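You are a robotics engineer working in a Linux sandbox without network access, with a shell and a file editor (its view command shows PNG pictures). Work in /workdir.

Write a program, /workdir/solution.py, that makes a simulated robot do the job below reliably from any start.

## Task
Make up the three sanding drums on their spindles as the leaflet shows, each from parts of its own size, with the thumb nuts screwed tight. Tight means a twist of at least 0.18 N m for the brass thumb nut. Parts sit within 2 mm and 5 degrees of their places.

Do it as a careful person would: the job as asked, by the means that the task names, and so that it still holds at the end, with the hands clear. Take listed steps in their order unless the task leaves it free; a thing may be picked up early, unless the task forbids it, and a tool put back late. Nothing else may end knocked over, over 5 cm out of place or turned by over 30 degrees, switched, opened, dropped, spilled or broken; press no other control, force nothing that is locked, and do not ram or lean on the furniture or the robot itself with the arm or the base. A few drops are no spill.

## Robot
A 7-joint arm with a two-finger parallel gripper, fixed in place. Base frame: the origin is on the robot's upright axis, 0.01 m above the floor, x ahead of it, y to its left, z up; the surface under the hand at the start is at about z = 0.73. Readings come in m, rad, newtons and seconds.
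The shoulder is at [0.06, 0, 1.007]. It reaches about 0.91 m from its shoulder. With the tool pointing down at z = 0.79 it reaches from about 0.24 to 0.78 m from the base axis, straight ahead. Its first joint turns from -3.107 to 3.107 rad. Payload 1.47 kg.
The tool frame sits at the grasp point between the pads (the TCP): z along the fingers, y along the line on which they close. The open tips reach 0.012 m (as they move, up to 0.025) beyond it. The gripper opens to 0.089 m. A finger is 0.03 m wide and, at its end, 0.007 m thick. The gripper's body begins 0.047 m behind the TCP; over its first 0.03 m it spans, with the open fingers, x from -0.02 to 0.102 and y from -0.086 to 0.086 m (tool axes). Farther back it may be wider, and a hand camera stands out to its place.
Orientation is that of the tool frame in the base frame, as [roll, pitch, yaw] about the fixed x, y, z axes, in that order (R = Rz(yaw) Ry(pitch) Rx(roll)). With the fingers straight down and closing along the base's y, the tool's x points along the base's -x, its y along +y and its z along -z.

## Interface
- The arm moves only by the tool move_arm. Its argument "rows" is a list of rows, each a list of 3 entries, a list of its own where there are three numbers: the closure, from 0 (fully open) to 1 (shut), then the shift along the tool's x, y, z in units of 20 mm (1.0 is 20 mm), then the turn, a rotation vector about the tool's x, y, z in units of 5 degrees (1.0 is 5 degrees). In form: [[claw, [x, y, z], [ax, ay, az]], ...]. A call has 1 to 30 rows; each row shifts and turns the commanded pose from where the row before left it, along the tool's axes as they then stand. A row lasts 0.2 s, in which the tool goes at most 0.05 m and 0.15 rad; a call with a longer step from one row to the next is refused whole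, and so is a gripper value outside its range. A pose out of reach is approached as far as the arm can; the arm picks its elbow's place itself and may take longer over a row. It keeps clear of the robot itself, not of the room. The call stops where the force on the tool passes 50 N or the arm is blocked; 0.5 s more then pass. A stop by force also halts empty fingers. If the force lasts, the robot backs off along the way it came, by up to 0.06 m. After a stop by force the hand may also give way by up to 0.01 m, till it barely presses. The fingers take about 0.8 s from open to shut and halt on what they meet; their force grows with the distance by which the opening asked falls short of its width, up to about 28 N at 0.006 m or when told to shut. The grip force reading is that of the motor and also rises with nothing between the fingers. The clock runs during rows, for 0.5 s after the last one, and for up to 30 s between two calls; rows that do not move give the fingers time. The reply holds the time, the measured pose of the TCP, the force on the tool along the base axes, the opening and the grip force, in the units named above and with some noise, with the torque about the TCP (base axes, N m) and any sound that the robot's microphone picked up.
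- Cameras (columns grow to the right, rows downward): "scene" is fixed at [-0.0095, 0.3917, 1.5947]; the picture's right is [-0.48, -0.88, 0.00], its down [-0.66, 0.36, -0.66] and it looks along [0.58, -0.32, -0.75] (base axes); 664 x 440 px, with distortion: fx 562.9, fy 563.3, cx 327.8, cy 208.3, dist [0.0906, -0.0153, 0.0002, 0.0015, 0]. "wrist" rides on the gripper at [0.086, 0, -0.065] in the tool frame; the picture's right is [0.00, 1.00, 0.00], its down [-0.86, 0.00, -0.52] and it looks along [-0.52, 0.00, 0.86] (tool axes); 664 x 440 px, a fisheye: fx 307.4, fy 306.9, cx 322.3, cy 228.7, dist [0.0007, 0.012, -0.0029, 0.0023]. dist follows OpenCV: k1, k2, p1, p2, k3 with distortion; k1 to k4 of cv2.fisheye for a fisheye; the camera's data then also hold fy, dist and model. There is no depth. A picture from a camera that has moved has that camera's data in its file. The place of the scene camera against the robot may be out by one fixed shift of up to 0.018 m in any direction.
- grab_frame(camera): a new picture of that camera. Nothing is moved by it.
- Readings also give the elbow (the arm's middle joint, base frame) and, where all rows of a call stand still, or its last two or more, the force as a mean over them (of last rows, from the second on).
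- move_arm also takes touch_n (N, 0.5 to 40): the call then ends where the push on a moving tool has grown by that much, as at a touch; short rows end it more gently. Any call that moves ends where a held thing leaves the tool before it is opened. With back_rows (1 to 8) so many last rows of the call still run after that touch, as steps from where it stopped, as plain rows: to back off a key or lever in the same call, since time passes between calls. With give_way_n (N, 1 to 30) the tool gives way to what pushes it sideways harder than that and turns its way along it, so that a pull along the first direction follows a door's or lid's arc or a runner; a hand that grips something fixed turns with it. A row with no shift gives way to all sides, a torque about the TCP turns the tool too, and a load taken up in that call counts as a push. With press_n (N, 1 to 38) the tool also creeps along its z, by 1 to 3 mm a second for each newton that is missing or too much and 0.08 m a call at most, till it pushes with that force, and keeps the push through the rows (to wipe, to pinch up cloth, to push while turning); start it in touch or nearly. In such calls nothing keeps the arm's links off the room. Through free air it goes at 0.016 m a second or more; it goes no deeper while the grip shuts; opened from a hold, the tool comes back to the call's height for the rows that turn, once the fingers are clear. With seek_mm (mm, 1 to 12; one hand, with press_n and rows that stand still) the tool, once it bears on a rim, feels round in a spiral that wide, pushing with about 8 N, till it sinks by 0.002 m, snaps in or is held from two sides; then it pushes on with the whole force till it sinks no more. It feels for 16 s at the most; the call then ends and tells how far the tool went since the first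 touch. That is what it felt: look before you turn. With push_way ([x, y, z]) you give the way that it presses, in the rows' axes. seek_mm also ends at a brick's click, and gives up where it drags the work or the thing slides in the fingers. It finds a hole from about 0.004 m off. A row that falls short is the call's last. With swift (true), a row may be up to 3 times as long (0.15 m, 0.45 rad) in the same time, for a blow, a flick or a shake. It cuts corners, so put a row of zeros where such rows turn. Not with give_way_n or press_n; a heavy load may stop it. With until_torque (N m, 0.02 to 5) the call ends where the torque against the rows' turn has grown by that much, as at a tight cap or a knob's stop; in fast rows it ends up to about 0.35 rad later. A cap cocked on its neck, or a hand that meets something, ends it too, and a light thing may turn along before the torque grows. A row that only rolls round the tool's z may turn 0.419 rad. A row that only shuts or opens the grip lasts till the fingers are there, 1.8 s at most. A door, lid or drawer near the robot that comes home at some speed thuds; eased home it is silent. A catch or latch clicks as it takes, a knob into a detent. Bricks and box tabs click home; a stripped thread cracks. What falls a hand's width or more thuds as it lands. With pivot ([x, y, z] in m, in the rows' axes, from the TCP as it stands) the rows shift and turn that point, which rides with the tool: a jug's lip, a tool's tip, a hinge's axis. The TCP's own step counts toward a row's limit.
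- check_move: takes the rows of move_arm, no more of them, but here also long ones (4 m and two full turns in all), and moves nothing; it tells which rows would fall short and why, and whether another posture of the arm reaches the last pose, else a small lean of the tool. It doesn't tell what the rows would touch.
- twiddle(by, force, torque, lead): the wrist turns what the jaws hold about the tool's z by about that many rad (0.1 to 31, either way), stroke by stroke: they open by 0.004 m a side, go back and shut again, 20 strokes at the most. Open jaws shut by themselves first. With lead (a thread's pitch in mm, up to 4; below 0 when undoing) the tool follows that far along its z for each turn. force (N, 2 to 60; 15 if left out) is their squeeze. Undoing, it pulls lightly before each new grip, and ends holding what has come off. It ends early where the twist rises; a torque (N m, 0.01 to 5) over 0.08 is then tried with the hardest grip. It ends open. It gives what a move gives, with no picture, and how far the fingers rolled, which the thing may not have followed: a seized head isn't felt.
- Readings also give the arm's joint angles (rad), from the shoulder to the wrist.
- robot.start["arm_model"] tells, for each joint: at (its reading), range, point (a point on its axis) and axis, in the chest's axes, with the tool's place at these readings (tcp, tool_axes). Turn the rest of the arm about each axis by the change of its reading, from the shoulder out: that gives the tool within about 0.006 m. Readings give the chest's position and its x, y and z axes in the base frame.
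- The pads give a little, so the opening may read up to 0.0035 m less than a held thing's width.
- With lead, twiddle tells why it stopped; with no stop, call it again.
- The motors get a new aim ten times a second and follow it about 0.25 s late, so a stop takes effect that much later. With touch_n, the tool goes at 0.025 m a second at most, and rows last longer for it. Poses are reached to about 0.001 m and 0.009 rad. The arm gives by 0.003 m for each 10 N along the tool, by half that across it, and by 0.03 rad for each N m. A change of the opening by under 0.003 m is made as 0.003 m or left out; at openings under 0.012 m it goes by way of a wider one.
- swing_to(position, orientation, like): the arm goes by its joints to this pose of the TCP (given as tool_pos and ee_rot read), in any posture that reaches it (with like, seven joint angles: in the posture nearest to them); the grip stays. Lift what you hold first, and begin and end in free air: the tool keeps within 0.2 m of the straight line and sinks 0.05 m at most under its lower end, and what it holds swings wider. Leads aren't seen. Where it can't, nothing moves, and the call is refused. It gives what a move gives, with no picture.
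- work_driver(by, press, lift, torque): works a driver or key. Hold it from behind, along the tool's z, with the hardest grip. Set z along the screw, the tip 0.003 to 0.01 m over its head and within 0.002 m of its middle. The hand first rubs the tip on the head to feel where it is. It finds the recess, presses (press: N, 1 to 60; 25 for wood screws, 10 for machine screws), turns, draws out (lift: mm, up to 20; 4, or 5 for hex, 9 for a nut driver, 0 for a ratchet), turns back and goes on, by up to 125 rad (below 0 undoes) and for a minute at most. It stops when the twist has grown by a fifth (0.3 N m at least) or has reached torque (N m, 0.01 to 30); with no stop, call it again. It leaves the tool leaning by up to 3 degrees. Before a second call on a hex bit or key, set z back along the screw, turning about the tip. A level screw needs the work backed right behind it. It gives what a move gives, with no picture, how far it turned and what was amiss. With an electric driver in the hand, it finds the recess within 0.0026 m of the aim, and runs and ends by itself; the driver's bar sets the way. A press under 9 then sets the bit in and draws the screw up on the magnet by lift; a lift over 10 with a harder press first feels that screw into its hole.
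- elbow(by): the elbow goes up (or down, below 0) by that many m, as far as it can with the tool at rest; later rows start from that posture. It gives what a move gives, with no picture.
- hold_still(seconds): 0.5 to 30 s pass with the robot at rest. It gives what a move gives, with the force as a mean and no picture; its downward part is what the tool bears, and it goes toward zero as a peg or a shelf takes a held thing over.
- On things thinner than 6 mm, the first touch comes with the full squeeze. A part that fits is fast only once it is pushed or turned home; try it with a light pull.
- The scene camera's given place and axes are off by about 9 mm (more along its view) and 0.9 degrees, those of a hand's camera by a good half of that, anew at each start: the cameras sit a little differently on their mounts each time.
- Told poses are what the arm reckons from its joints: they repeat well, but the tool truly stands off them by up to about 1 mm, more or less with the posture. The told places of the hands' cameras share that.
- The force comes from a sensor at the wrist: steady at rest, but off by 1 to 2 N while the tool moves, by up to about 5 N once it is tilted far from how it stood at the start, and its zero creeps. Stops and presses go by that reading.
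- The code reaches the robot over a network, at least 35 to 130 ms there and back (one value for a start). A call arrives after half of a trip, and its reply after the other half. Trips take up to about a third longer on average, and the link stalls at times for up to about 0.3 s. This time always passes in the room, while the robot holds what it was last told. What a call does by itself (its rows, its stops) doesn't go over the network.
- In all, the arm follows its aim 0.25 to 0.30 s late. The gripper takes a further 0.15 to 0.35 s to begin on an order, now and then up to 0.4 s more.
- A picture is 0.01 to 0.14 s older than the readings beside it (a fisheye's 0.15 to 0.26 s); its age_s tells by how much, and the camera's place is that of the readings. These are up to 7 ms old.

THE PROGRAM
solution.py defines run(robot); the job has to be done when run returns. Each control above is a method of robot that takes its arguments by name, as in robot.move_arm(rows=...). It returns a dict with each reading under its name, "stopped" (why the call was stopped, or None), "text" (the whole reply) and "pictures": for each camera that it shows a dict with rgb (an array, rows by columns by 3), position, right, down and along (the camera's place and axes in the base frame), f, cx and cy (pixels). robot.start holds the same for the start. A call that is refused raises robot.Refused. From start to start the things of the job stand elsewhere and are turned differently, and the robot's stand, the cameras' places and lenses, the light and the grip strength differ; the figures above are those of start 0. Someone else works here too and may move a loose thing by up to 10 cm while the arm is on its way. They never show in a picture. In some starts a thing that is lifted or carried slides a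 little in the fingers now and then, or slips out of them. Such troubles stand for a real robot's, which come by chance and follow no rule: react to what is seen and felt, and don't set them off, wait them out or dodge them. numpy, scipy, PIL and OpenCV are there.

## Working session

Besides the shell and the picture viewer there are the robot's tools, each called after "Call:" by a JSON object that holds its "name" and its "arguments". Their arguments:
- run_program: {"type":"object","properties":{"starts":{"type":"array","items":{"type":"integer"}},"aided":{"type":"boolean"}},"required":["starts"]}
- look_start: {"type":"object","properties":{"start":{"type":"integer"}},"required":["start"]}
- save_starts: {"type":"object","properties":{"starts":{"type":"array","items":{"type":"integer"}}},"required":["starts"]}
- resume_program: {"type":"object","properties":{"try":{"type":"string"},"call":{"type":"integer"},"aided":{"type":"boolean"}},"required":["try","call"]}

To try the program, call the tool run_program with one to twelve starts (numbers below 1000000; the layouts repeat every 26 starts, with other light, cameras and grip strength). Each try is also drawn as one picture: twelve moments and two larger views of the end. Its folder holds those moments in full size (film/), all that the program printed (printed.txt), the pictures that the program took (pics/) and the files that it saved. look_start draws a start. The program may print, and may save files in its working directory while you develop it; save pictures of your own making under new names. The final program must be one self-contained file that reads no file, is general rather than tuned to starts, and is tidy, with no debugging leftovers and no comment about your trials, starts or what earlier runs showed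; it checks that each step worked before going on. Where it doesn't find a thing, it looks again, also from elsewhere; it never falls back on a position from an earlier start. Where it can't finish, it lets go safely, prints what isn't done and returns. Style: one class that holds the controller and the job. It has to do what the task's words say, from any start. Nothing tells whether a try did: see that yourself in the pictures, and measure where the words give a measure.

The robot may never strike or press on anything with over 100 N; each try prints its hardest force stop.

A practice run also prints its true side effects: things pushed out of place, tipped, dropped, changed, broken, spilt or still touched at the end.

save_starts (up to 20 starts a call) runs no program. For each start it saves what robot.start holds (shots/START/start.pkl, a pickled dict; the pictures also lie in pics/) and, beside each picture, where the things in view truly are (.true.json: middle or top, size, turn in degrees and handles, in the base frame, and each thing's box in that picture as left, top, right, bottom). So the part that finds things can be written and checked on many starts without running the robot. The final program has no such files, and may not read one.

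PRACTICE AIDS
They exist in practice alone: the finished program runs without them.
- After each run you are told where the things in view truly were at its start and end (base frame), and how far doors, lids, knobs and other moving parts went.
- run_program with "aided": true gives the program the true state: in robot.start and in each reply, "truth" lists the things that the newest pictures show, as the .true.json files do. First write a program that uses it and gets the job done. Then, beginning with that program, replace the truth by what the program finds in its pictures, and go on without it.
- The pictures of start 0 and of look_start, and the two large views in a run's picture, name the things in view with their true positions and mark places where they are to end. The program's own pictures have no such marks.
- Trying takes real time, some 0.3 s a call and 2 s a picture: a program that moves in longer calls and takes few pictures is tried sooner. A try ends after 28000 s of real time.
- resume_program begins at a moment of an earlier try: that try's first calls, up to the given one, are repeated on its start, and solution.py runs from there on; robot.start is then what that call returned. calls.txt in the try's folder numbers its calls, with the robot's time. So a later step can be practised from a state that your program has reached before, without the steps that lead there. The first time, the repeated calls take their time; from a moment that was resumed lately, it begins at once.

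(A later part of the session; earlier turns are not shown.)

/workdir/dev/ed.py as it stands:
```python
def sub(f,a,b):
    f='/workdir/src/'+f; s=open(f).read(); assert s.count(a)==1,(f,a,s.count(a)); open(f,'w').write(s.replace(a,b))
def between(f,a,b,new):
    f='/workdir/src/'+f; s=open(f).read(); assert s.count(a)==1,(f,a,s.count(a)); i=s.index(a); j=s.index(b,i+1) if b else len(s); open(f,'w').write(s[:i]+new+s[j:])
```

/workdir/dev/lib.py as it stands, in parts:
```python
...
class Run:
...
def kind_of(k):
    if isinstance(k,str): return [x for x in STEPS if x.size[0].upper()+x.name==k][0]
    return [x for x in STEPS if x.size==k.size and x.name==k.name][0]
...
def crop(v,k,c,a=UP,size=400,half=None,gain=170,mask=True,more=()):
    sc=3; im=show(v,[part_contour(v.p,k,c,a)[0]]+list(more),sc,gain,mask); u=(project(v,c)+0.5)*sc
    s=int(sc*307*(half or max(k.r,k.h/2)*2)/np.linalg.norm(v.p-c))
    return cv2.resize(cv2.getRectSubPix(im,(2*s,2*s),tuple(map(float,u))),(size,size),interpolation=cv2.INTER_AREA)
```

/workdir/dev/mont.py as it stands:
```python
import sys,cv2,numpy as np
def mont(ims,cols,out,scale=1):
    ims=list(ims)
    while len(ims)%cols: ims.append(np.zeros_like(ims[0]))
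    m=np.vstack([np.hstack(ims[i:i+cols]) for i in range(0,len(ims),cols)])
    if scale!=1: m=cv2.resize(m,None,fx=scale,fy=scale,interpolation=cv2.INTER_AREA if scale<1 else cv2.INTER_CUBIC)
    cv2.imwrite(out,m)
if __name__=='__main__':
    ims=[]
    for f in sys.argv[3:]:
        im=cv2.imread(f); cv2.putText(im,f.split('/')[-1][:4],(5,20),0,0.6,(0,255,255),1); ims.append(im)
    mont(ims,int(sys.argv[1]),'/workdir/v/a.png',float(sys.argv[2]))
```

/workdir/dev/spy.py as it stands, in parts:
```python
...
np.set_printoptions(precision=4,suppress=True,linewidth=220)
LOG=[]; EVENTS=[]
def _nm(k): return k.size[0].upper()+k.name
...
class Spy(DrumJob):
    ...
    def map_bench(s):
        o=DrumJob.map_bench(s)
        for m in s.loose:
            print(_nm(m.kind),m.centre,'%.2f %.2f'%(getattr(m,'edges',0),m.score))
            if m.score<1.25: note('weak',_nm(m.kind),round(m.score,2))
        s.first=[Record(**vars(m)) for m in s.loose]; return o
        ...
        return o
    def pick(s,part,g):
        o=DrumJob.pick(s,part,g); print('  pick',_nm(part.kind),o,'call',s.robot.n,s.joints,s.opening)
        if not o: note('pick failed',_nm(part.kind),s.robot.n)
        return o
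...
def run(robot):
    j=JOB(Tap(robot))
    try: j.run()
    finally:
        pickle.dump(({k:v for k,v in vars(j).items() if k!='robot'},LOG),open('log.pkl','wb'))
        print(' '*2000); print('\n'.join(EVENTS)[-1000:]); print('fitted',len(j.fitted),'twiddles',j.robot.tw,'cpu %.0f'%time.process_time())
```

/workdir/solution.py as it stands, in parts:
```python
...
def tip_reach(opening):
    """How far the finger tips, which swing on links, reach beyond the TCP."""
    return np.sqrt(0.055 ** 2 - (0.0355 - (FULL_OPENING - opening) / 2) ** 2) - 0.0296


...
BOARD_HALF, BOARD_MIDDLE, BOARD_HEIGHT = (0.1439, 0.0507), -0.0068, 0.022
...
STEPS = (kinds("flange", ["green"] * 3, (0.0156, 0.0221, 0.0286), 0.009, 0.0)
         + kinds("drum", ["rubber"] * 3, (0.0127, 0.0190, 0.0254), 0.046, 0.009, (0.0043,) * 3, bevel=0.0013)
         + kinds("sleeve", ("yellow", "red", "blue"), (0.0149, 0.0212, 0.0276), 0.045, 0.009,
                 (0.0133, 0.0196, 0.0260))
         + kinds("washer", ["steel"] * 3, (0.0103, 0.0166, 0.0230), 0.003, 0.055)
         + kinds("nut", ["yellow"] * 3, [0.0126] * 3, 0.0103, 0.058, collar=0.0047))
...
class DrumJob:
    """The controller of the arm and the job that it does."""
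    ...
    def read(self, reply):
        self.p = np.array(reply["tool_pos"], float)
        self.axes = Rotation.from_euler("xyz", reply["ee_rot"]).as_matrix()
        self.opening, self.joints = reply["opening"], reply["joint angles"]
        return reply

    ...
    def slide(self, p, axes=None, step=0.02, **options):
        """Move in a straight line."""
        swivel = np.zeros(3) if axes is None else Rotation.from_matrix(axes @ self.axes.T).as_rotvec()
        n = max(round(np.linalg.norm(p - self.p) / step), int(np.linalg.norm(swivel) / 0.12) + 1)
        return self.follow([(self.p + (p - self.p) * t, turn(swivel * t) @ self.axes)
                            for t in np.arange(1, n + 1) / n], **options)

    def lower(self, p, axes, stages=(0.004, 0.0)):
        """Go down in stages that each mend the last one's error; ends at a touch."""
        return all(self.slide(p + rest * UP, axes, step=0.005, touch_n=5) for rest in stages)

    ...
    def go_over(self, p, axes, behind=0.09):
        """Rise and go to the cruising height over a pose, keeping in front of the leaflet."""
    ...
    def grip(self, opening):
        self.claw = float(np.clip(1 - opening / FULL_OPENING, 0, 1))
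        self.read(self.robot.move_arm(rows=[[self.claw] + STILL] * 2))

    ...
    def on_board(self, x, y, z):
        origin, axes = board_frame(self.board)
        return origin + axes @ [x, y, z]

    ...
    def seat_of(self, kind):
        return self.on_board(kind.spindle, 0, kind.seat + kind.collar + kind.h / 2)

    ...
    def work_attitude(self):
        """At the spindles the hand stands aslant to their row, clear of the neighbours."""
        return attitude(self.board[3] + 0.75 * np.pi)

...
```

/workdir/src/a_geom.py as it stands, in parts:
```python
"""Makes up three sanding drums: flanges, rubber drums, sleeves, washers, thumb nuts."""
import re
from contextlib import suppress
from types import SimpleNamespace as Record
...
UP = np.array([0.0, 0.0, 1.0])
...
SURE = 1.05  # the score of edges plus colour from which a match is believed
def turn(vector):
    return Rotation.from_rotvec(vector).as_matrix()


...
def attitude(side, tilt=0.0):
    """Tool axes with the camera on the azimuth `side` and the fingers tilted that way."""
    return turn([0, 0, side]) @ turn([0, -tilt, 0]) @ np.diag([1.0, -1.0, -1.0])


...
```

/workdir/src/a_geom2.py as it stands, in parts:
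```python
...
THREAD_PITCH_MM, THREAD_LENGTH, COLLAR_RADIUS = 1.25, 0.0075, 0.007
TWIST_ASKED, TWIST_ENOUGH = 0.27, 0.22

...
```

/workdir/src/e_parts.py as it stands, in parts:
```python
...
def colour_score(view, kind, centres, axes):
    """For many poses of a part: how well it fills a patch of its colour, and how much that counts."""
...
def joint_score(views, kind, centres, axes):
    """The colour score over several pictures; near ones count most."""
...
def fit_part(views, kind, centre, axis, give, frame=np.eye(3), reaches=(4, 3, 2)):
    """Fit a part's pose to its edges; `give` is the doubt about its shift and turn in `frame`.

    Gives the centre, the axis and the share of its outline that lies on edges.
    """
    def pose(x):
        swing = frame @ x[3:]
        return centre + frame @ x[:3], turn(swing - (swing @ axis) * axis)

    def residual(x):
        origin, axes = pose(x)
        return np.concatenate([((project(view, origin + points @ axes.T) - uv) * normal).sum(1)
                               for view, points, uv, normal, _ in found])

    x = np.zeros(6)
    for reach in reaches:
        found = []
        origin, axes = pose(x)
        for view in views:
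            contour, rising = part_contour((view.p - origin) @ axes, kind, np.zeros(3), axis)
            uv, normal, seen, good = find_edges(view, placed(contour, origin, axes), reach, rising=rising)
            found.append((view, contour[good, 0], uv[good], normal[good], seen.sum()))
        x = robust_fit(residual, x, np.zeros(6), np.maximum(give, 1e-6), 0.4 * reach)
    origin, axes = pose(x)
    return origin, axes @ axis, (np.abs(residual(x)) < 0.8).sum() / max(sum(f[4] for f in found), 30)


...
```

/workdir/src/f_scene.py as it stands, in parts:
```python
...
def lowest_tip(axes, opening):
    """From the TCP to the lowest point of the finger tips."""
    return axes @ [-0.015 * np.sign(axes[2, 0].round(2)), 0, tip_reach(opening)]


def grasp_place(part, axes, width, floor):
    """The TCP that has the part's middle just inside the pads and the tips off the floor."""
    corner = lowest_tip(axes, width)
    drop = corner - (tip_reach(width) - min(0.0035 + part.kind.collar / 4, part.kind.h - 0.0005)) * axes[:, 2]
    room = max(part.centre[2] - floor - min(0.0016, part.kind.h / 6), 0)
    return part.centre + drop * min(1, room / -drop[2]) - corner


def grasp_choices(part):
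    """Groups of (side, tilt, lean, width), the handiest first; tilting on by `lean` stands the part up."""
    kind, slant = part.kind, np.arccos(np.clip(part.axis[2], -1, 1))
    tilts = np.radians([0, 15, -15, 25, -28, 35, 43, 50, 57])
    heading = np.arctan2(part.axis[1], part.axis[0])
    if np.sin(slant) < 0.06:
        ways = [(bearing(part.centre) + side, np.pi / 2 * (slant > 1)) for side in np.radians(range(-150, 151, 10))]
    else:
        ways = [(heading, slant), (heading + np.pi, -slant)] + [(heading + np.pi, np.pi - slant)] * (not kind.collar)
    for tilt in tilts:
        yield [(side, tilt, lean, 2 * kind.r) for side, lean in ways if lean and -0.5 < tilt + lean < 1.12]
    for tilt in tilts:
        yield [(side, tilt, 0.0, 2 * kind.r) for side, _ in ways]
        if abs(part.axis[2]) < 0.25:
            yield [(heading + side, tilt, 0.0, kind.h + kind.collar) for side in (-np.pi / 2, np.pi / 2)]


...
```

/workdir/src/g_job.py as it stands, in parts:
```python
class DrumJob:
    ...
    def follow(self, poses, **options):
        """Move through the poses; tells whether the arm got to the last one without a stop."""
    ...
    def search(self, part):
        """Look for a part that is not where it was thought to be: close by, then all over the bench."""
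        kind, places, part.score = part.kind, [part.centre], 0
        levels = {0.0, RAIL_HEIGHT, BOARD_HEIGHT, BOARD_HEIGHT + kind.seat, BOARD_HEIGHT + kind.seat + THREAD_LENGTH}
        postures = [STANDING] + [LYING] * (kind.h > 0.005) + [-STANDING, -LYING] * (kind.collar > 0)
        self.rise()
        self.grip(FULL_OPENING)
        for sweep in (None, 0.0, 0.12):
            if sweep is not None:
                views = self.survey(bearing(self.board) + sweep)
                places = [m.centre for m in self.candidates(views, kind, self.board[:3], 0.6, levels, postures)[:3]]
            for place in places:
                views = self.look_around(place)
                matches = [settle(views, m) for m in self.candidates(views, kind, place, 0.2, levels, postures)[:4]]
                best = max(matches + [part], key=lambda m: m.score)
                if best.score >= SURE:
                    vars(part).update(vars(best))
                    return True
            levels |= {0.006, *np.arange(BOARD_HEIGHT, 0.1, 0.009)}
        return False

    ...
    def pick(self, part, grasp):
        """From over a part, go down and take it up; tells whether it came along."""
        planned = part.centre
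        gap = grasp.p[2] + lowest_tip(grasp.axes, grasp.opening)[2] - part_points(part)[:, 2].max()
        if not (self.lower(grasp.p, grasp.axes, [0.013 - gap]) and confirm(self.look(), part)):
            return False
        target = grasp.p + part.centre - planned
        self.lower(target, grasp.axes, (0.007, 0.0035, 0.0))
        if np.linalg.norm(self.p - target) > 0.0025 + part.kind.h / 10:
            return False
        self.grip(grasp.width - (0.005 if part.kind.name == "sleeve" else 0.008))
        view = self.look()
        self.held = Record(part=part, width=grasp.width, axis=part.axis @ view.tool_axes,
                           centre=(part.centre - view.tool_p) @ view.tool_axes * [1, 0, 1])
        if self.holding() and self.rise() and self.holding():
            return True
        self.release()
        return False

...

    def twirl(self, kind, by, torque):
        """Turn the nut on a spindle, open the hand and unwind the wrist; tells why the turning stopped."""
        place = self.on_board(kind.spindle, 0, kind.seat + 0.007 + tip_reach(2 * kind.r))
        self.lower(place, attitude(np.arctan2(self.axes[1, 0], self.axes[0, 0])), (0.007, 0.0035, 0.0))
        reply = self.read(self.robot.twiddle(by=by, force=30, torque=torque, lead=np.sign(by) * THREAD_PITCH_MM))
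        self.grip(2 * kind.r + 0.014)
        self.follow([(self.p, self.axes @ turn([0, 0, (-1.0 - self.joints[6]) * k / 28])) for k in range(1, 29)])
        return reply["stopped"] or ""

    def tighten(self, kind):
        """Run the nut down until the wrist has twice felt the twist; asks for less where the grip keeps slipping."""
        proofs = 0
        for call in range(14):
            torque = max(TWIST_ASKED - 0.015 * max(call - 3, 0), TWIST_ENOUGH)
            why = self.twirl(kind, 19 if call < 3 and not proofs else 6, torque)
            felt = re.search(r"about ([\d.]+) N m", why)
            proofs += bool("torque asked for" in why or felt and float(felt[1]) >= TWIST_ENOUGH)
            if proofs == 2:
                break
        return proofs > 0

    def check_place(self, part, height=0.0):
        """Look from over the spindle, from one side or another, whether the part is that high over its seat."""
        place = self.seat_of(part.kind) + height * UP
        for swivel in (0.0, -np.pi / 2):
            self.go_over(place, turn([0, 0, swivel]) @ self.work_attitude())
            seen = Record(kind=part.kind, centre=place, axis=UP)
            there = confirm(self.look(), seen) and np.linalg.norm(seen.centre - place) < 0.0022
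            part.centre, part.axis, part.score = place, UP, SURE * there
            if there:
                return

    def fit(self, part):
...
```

Call:
{"name": "resume_program", "arguments": {"try": "016_start20", "call": 1145, "aided": true}}

```text
start 20: the program ran to its end; ended at 2002 s after 168 calls; force stops 0; side effects: none; picture: runs/018_start20/film.png
truly, at the start (base frame, m): small flange middle [0.725, -0.171, 0.75], turned 36.0 degrees; small rubber drum middle [0.813, -0.403, 0.769], turned -111.0 degrees; small sanding sleeve middle [0.415, -0.642, 0.768], turned 39.0 degrees; small washer middle [0.502, -0.526, 0.761], turned -144.0 degrees; medium flange middle [0.654, -0.147, 0.75], turned -74.0 degrees; medium rubber drum middle [0.569, -0.28, 0.769], turned -2.0 degrees; medium sanding sleeve middle [0.284, -0.339, 0.768], turned 126.0 degrees; medium washer middle [0.463, -0.556, 0.761], turned -146.0 degrees; large flange middle [0.651, -0.424, 0.75], turned 169.0 degrees; large rubber drum middle [0.688, -0.234, 0.769], turned -52.0 degrees; large sanding sleeve middle [0.26, -0.762, 0.768], turned 58.0 degrees; large washer middle [0.559, -0.485, 0.761], turned -144.0 degrees; brass thumb nut middle [0.157, -0.443, 0.753], turned 26.0 degrees; brass thumb nut middle [0.474, -0.612, 0.753], turned 10.0 degrees; brass thumb nut middle [0.335, -0.65, 0.753], turned 176.0 degrees
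truly, at the end (base frame, m): small flange middle [0.524, -0.386, 0.772], turned -9.0 degrees; small rubber drum middle [0.525, -0.386, 0.8], turned -90.0 degrees; small sanding sleeve middle [0.526, -0.386, 0.799], turned 91.0 degrees; small washer middle [0.524, -0.386, 0.824], turned 170.0 degrees; medium flange middle [0.452, -0.439, 0.772], turned -52.0 degrees; medium rubber drum middle [0.452, -0.439, 0.8], turned -22.0 degrees; medium sanding sleeve middle [0.452, -0.44, 0.799], turned 174.0 degrees; medium washer middle [0.451, -0.439, 0.824], turned -170.0 degrees; large flange middle [0.375, -0.495, 0.772], turned -107.0 degrees; large rubber drum middle [0.375, -0.495, 0.8], turned -58.0 degrees; large sanding sleeve middle [0.375, -0.495, 0.799], turned 123.0 degrees; large washer middle [0.602, -0.158, 0.747], turned 72.0 degrees; brass thumb nut middle [0.157, -0.443, 0.753], turned 26.0 degrees; brass thumb nut middle [0.474, -0.612, 0.753], turned 10.0 degrees; brass thumb nut middle [0.335, -0.65, 0.753], turned 176.0 degrees; steel spacer middle [0.764, -0.12, 0.753], turned -144.0 degrees
0 0.0022 0.004 down -0.9 f 3.0 | shut 0.8 f 5.7 open 44.4 grip 18 | lifted open 44.4 [-0.7  0.3 20.8] 0
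0 None 0.004 down 2.2 f 0.1 | shut 4.1 f 0.2 open 42.0 grip 0 | lifted open 42.0 [ 0.3 -3.8 55.2] 0
0 0 0.008 down -0.4 f 0.5 | shut 0.8 f 3.4 open 44.4 grip 16 | lifted open 44.4 [ 0.   0.1 21.3] 0
0 0 0.004 down -0.6 f 0.3 | shut 0.6 f 2.5 open 44.4 grip 17 | lifted open 44.4 [-0.1 -0.5 21.4] 0
0 0.0022 0.008 down -0.5 f 3.3 | shut 1.0 f 6.3 open 44.4 grip 17 | lifted open 44.4 [-0.3  0.7 21.8] 0
8 0 0.005 down -0.6 f 0.5 | shut 0.7 f 2.4 open 44.4 grip 18 | lifted open 44.4 [-12.5   0.4  21.6] 0
8 0.0022 0.005 down -0.7 f 3.3 | shut 0.8 f 6.8 open 44.4 grip 18 | lifted open 44.4 [-10.8   0.3  22.1] 0
15 0 0.005 down -0.8 f 0.3 | shut 0.6 f 2.5 open 44.4 grip 18 | lifted open 44.4 [-11.4   0.6  22.4] 0
15 0.0022 0.005 down -0.8 f 4.2 | shut 0.6 f 6.3 open 44.4 grip 18 | lifted open 44.4 [-12.2   0.9  22.5] 0
25 0.0022 0.005 down -0.7 f 3.8 | shut 0.7 f 5.6 open 44.4 grip 15 | lifted open 40.8 [-24.5   0.2  45.4] 0
```

```bash
cd /workdir && cat > dev/exp5.py <<'E'

import pickle
np.set_printoptions(precision=3,suppress=True,linewidth=200)
def run(robot):
    j=DrumJob(robot); j.board=np.array(BOARD); j.table=j.board[2]-BOARD_HEIGHT; j.cruise=j.table+0.16
    for k in STEPS[13:]:
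        seat=j.seat_of(k)
        def nut():
            t=robot.grab_frame(camera='wrist')['truth']
            return [x['yaw'] for x in t if 'nut' in x['name'] and np.linalg.norm(np.array(x['centre'])-seat)<0.01]
        j.go_over(seat,j.work_attitude()); j.grip(0.04)
        for dz in (0.007,0.003):
            j.lower(j.on_board(k.spindle,0,k.seat+dz+tip_reach(2*k.r)),j.work_attitude(),(0.007,0.0035,0))
            j.grip(0); out=[]; y0=nut()
            for i in range(12):
                r=j.read(robot.move_arm(rows=[[1,[0,0,0],[0,0,0.5]]]*2)); out.append(r['moment'][2])
            print(k.size,dz,'grip',r['gripper_force'],r['opening'],y0,nut(),np.array(out))
            res=[]
            for tq in (0.18,0.2,0.22,0.24,0.26,0.28):
                j.grip(0.04); j.slide(j.p,j.work_attitude()); j.grip(0)
                r=j.read(robot.move_arm(rows=[[1,[0,0,0],[0,0,0.5]]]*16,until_torque=tq)); res.append((tq,(r['stopped'] or '')[11:18],r['moment'][2]))
                if r['stopped']: s=r['stopped']
            print(res,nut())
            j.grip(0.04); j.slide(j.p,j.work_attitude())
    print(s)
E
python3 - <<'E'
exec(open('/workdir/dev/lib.py').read())
R=Run('016_start4'); open('/workdir/dev/exp5.py','a').write(f'BOARD={R.job.board.tolist()}\n')
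E
cat src/*.py dev/exp5.py > solution.py
```

```text
(no output)
```

Call:
{"name": "resume_program", "arguments": {"try": "016_start4", "call": 744, "aided": true}}

```text
start 4: the program ran to its end; ended at 2757 s after 186 calls; force stops 0; side effects: none; picture: runs/019_start4/film.png
truly, at the start (base frame, m): small flange middle [0.496, 0.066, 0.749], turned 10.0 degrees; small rubber drum middle [0.588, 0.413, 0.767], turned 71.0 degrees; small sanding sleeve middle [0.366, -0.043, 0.767], turned 74.0 degrees; small washer middle [0.713, 0.05, 0.76], turned -89.0 degrees; medium flange middle [0.675, 0.278, 0.749], turned -54.0 degrees; medium rubber drum middle [0.799, 0.401, 0.767], turned 58.0 degrees; medium sanding sleeve middle [0.487, -0.24, 0.767], turned 20.0 degrees; medium washer middle [0.716, -0.013, 0.76], turned -86.0 degrees; large flange middle [0.5, -0.011, 0.749], turned 119.0 degrees; large rubber drum middle [0.448, 0.133, 0.767], turned -36.0 degrees; large sanding sleeve middle [0.609, -0.311, 0.767], turned 66.0 degrees; large washer middle [0.709, 0.131, 0.76], turned -86.0 degrees; brass thumb nut middle [0.652, -0.183, 0.752], turned -143.0 degrees; brass thumb nut middle [0.817, -0.193, 0.752], turned 60.0 degrees; brass thumb nut middle [0.681, -0.082, 0.752], turned 97.0 degrees
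truly, at the end (base frame, m): small flange middle [0.61, 0.148, 0.771], turned 108.0 degrees; small rubber drum middle [0.611, 0.148, 0.798], turned 75.0 degrees; small sanding sleeve middle [0.61, 0.148, 0.798], turned 126.0 degrees; small washer middle [0.61, 0.148, 0.822], turned -142.0 degrees; medium flange middle [0.612, 0.058, 0.771], turned -55.0 degrees; medium rubber drum middle [0.613, 0.058, 0.798], turned 96.0 degrees; medium sanding sleeve middle [0.613, 0.057, 0.798], turned 96.0 degrees; medium washer middle [0.612, 0.057, 0.822], turned -120.0 degrees; large flange middle [0.615, -0.038, 0.771], turned -44.0 degrees; large rubber drum middle [0.614, -0.038, 0.798], turned -146.0 degrees; large sanding sleeve middle [0.615, -0.038, 0.798], turned 143.0 degrees; large washer middle [0.615, -0.038, 0.822], turned 17.0 degrees; brass thumb nut middle [0.612, 0.058, 0.831], turned -120.0 degrees; brass thumb nut middle [0.615, -0.037, 0.831], turned 69.0 degrees; brass thumb nut middle [0.61, 0.148, 0.831], turned 138.0 degrees; sanding drum leaflet middle [0.859, 0.124, 0.877], turned -88.0 degrees
medium 0.007 grip 21.9 0.025 [-120.0] [-120.0] [0.25 0.2  0.14 0.1  0.04 0.07 0.24 0.18 0.14 0.06 0.03 0.07]
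[(0.18, 'row 3: ', -0.04), (0.2, 'row 3: ', -0.06), (0.22, 'row 3: ', -0.02), (0.24, 'row 3: ', -0.03), (0.26, '', 0.15), (0.28, '', 0.17)] [-120.0]
medium 0.003 grip 22.0 0.025 [-120.0] [-120.0] [0.26 0.13 0.13 0.1  0.01 0.09 0.21 0.18 0.11 0.07 0.05 0.11]
[(0.18, 'row 3: ', -0.1), (0.2, 'row 3: ', -0.12), (0.22, 'row 3: ', -0.11), (0.24, 'row 3: ', -0.1), (0.26, 'row 3: ', -0.05), (0.28, 'row 3: ', -0.03)] [-120.0]
large 0.007 grip 21.7 0.0254 [69.0] [69.0] [0.15 0.09 0.04 0.   0.21 0.19 0.13 0.11 0.   0.03 0.19 0.17]
[(0.18, 'row 12:', -0.01), (0.2, 'row 11:', -0.02), (0.22, 'row 11:', -0.06), (0.24, '', 0.1), (0.26, '', 0.11), (0.28, '', 0.1)] [69.0]
large 0.003 grip 22.0 0.0254 [69.0] [69.0] [0.15 0.1  0.05 0.08 0.22 0.2  0.15 0.06 0.06 0.07 0.23 0.2 ]
[(0.18, 'row 12:', -0.02), (0.2, 'row 11:', -0.12), (0.22, 'row 11:', -0.07), (0.24, '', 0.09), (0.26, '', 0.03), (0.28, '', 0.1)] [69.0]
stopped in row 11: the torque grew by the amount asked; the commanded pose is now the measured one
```

```bash
cd /workdir && python3 - <<'E'
import sys; sys.path.insert(0,'dev')
from ed import *
sub('a_geom.py',"import re\n","")
sub('a_geom2.py',"TWIST_ASKED, TWIST_ENOUGH = 0.27, 0.22","TWIST_NEEDED, TWIST_ASKED = 0.18, 0.26")
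between('g_job.py',"    def twirl(self","    def check_place",'''    def twirl(self, kind, by, torque):
        """Turn the nut on a spindle, then open the hand and unwind the wrist."""
        place = self.on_board(kind.spindle, 0, kind.seat + 0.0075 + tip_reach(2 * kind.r))
        self.lower(place, attitude(np.arctan2(self.axes[1, 0], self.axes[0, 0])), (0.007, 0.0035, 0.0))
        self.read(self.robot.twiddle(by=by, force=30, torque=torque, lead=np.sign(by) * THREAD_PITCH_MM))
        self.grip(2 * kind.r + 0.014)
        self.follow([(self.p, self.axes @ turn([0, 0, (-1.0 - self.joints[6]) * k / 28])) for k in range(1, 29)])

    def try_twist(self, kind):
        """Turn the nut on in small steps with the hardest grip; gives the greatest twist that it bore."""
        zero, twist = np.mean([self.robot.hold_still(seconds=0.5)["moment"][2] for _ in range(3)]), 0.0
        self.grip(0.0)
        for _ in range(28):
            reply = self.read(self.robot.move_arm(rows=[[self.claw, [0, 0, 0], [0, 0, 0.5]]]))
            twist = max(twist, reply["moment"][2] - zero)
            if twist >= TWIST_ASKED:
                break
        self.grip(2 * kind.r + 0.014)
        return twist

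    def tighten(self, kind):
        """Run the nut down its thread; tells whether it then bears more than the twist needed."""
        self.go_over(self.seat_of(kind), self.work_attitude())
        self.grip(2 * kind.r + 0.014)
        self.twirl(kind, 22.5, TWIST_ASKED)
        for margin in (0.04, 0.04, 0.02, 0.01, 0.01):
            self.twirl(kind, 22.5, TWIST_ASKED)
            if self.try_twist(kind) >= TWIST_NEEDED + margin:
                return True
        return False

''')
between('f_scene.py',"def grasp_place","def grasp_choices",'''def grasp_place(part, axes, width, floor):
    """The TCP that has the part's middle just inside the pads, with the tips off the floor.

    A washer is so thin that the tips must reach well past it, or else brush the floor.
    """
    corner = lowest_tip(axes, width)
    drop = corner - (tip_reach(width) - min(0.0035 + part.kind.collar / 4, part.kind.h - 0.0005)) * axes[:, 2]
    room = max(part.centre[2] - floor - min(0.0016, part.kind.h / 6), 0)
    return part.centre + drop * min(1, room / -drop[2]) - corner - 0.0033 * UP * (part.kind.name == "washer")


''')
sub('g_job.py',"> 0.0025 + part.kind.h / 10:","> 0.0035 + part.kind.h / 12:")
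sub('g_job.py',"        for sweep in (None, 0.0, 0.12):","        for sweep, enough in ((None, SURE), (0.0, SURE), (0.12, SURE), (-0.12, 0.75 * SURE)):")
sub('g_job.py',"""                if best.score >= SURE:
                    vars(part).update(vars(best))""","""                if best.score >= enough:
                    vars(part).update(vars(best), score=max(best.score, SURE))""")
s=open('dev/spy.py').read()
s=s.replace("    def pick(s,part,g):","    def try_twist(s,k):\n        n=s.robot.n; o=DrumJob.try_twist(s,k); print('  twist',o,'call',s.robot.n); TW.append('%.2f/%d'%(o,s.robot.n-n-5)); return o\n    def pick(s,part,g):").replace("LOG=[]; EVENTS=[]","LOG=[]; EVENTS=[]; TW=[]").replace("'twiddles',j.robot.tw,","'twists',*TW,")
s=s.replace("if m.score<1.25: note","if m.score<1.15: note")
open('dev/spy.py','w').write(s)
E
cat > /tmp/t.py <<'E'
exec(open('dev/lib.py').read())
ims=[]
R=Run('016_start12')
for kn,rng,c in (('Ssleeve',range(18,22),[0.511,-0.536,0.768]),('Lsleeve',range(67,71),None)):
    k=kind_of(kn); V=[R[i] for i in rng]
    c=np.array([t['centre'] for t in V[0].truth if k.size in t['name'] and k.name in t['name']][0]); c[2]=R.job.table+k.h/2
    c,a,e=fit_part(V,k,c,UP,np.array([.003,.003,0,0,0,0])); print(c,e,joint_score(V,k,c[None],a[None]))
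    for v in V: ims.append(crop(v,k,c)); print(colour_score(v,k,c[None],a[None]),fit_part([v],k,c,UP,np.zeros(6))[2])
R=Run('016_start24'); v=R[29]; who,k,c,a,ok=v.asks[0]; k=kind_of(k)
ims+=[crop(v,k,c),crop(v,k,fit_part([v],k,c,a,np.array([.003,.003,0,0,0,0]))[0])]; v=R[28]; ims+=[crop(v,k,c)]*2
cv2.imwrite('/tmp/a.png',np.vstack([np.hstack(ims[i:i+4]) for i in (0,4,8)]))
E
python3 /tmp/t.py
```

```text
[ 0.51   -0.5356  0.7683] 0.7019230769230769 [0.4843]
(array([0.5252]), array([1.], dtype=float32)) 0.7884615384615384
(array([0.5019]), array([1.], dtype=float32)) 0.5288461538461539
(array([0.4347]), array([1.], dtype=float32)) 0.625
(array([0.5235]), array([1.], dtype=float32)) 0.9134615384615384
[ 0.3954 -0.4277  0.7683] 0.7516556291390728 [0.5993]
(array([0.6436]), array([1.], dtype=float32)) 0.7403846153846154
(array([0.7836]), array([1.], dtype=float32)) 0.9032258064516129
(array([0.4669]), array([1.], dtype=float32)) 0.7211538461538461
(array([0.]), array([0.], dtype=float32)) 0.53125
```

View /tmp/a.png

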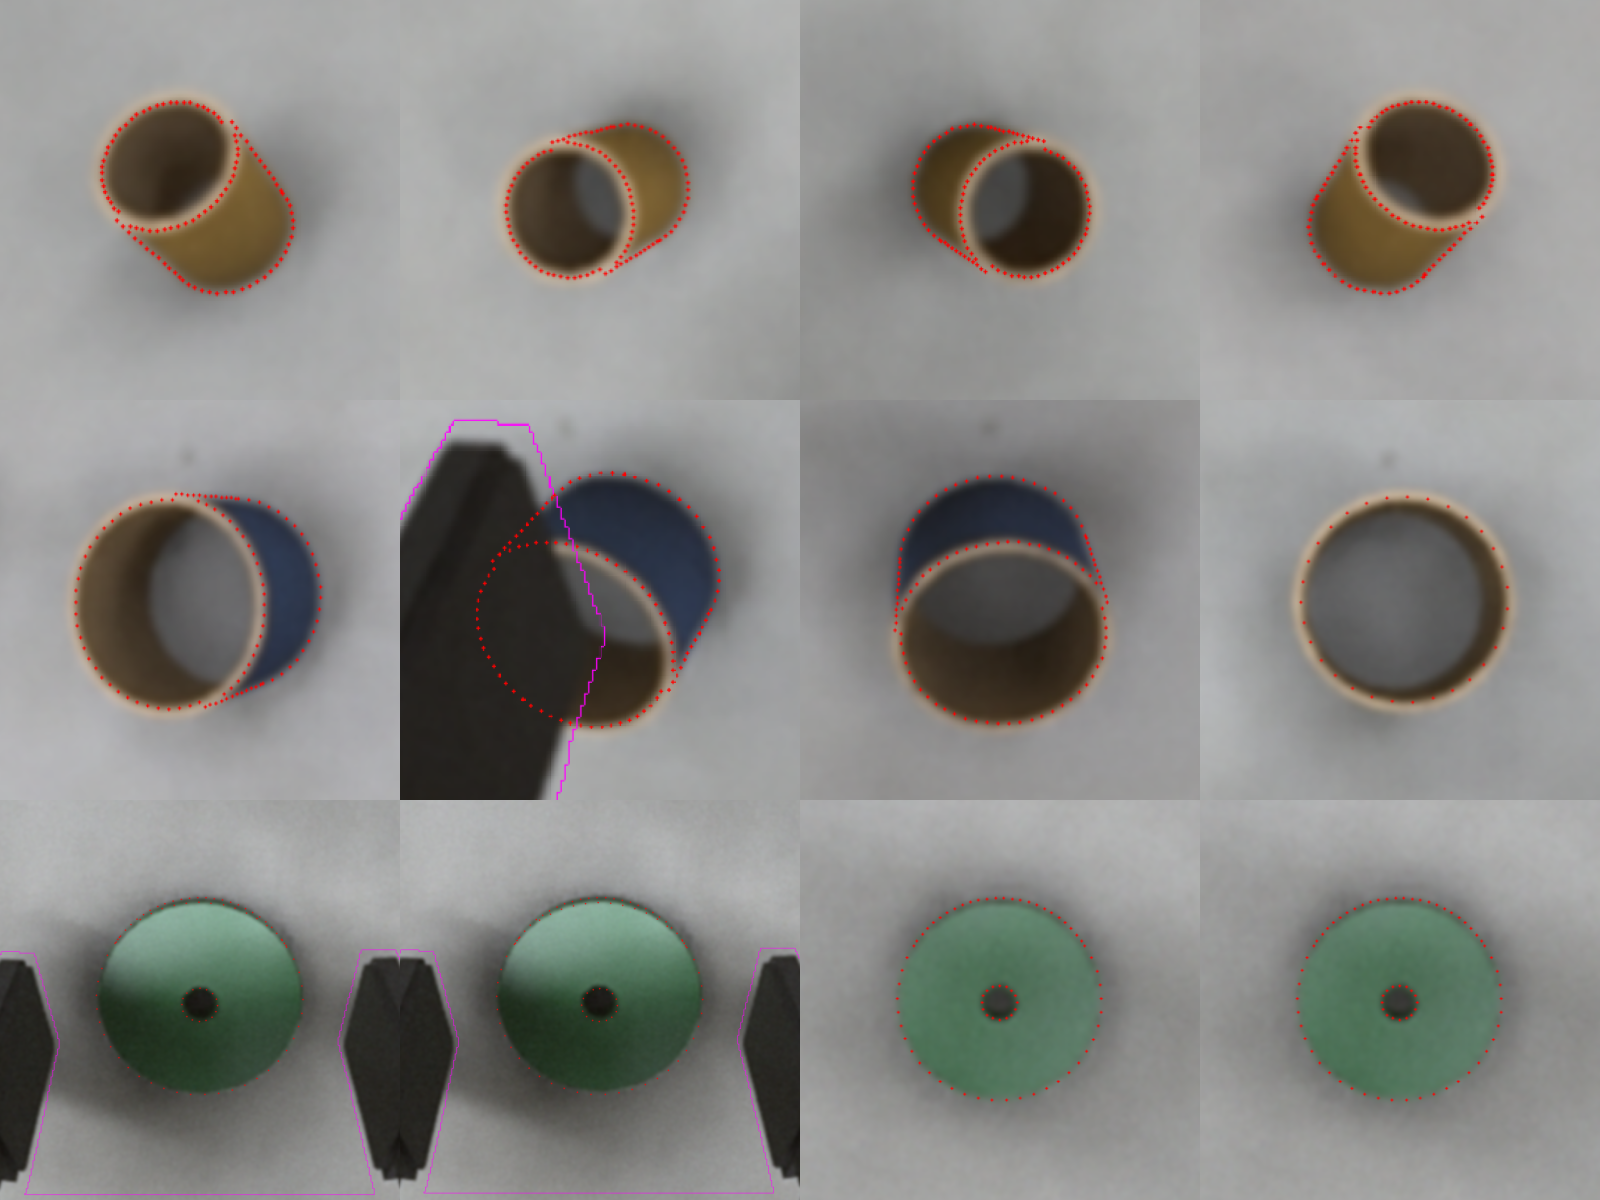

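```bash
cd /workdir && python3 - <<'E'
import sys; sys.path.insert(0,'dev')
from ed import *
sub('e_parts.py',"    return origin, axes @ axis, (np.abs(residual(x)) < 0.8).sum() / max(sum(f[4] for f in found), 30)",
"""    pixels = max(0.8, 0.0005 * views[0].focal[0] / np.linalg.norm(views[0].p - origin))
    return origin, axes @ axis, (np.abs(residual(x)) < pixels).sum() / max(sum(f[4] for f in found), 30)""")
E
python3 dev/t_conf.py '016*' | cut -c1-85,130-; cat src/*.py dev/spy.py > solution.py
```

```text
drum    check_place n=12 bias -0.38 sd 0.33 max 0.9 edges 0.73 min 0.66 | bias -0.39 in 0.70
drum    hover   n=17 bias -0.17 sd 0.46 max 1.1 edges 0.86 min 0.73 | bias -0.17 sd 0.79
drum    near    n=17 bias -0.24 sd 0.56 max 1.4 edges 0.86 min 0.76 | bias -0.23 sd 0.43
flange  check_place n=12 bias -0.39 sd 0.44 max 1.0 edges 0.87 min 0.83 | bias -0.39 in 0.75
flange  hover   n=15 bias -0.19 sd 0.40 max 0.9 edges 0.93 min 0.78 | bias -0.19 sd 0.95
flange  near    n=15 bias -0.41 sd 0.48 max 1.0 edges 0.77 min 0.37 | bias -0.29 sd 0.92
nut     check_place n=18 bias -0.11 sd 0.38 max 1.0 edges 0.73 min 0.52 | bias -0.11 in 0.87
nut     hover   n=11 bias  0.24 sd 0.63 max 1.4 edges 0.64 min 0.53 | bias  0.33 sd 0.89
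nut     near    n=11 bias -0.10 sd 0.34 max 0.6 edges 0.78 min 0.32 | bias -0.05 sd 0.83
sleeve  check_place n=12 bias -0.07 sd 0.33 max 0.9 edges 0.65 min 0.55 | bias -0.08 in 0.66
sleeve  hover   n=17 bias -0.07 sd 0.39 max 0.9 edges 0.86 min 0.60 | bias -0.07 sd 0.48
sleeve  near    n=16 bias -0.34 sd 0.51 max 1.4 edges 0.93 min 0.72 | bias -0.33 sd 0.26
washer  check_place n=11 bias -0.14 sd 0.38 max 0.8 edges 0.91 min 0.79 | bias -0.13 in 0.79
washer  hover   n=18 bias -0.18 sd 0.58 max 1.3 edges 0.98 min 0.71 | bias -0.18 sd 0.56
washer  near    n=17 bias -0.23 sd 0.50 max 1.1 edges 0.95 min 0.77 | bias -0.23 sd 0.23
```

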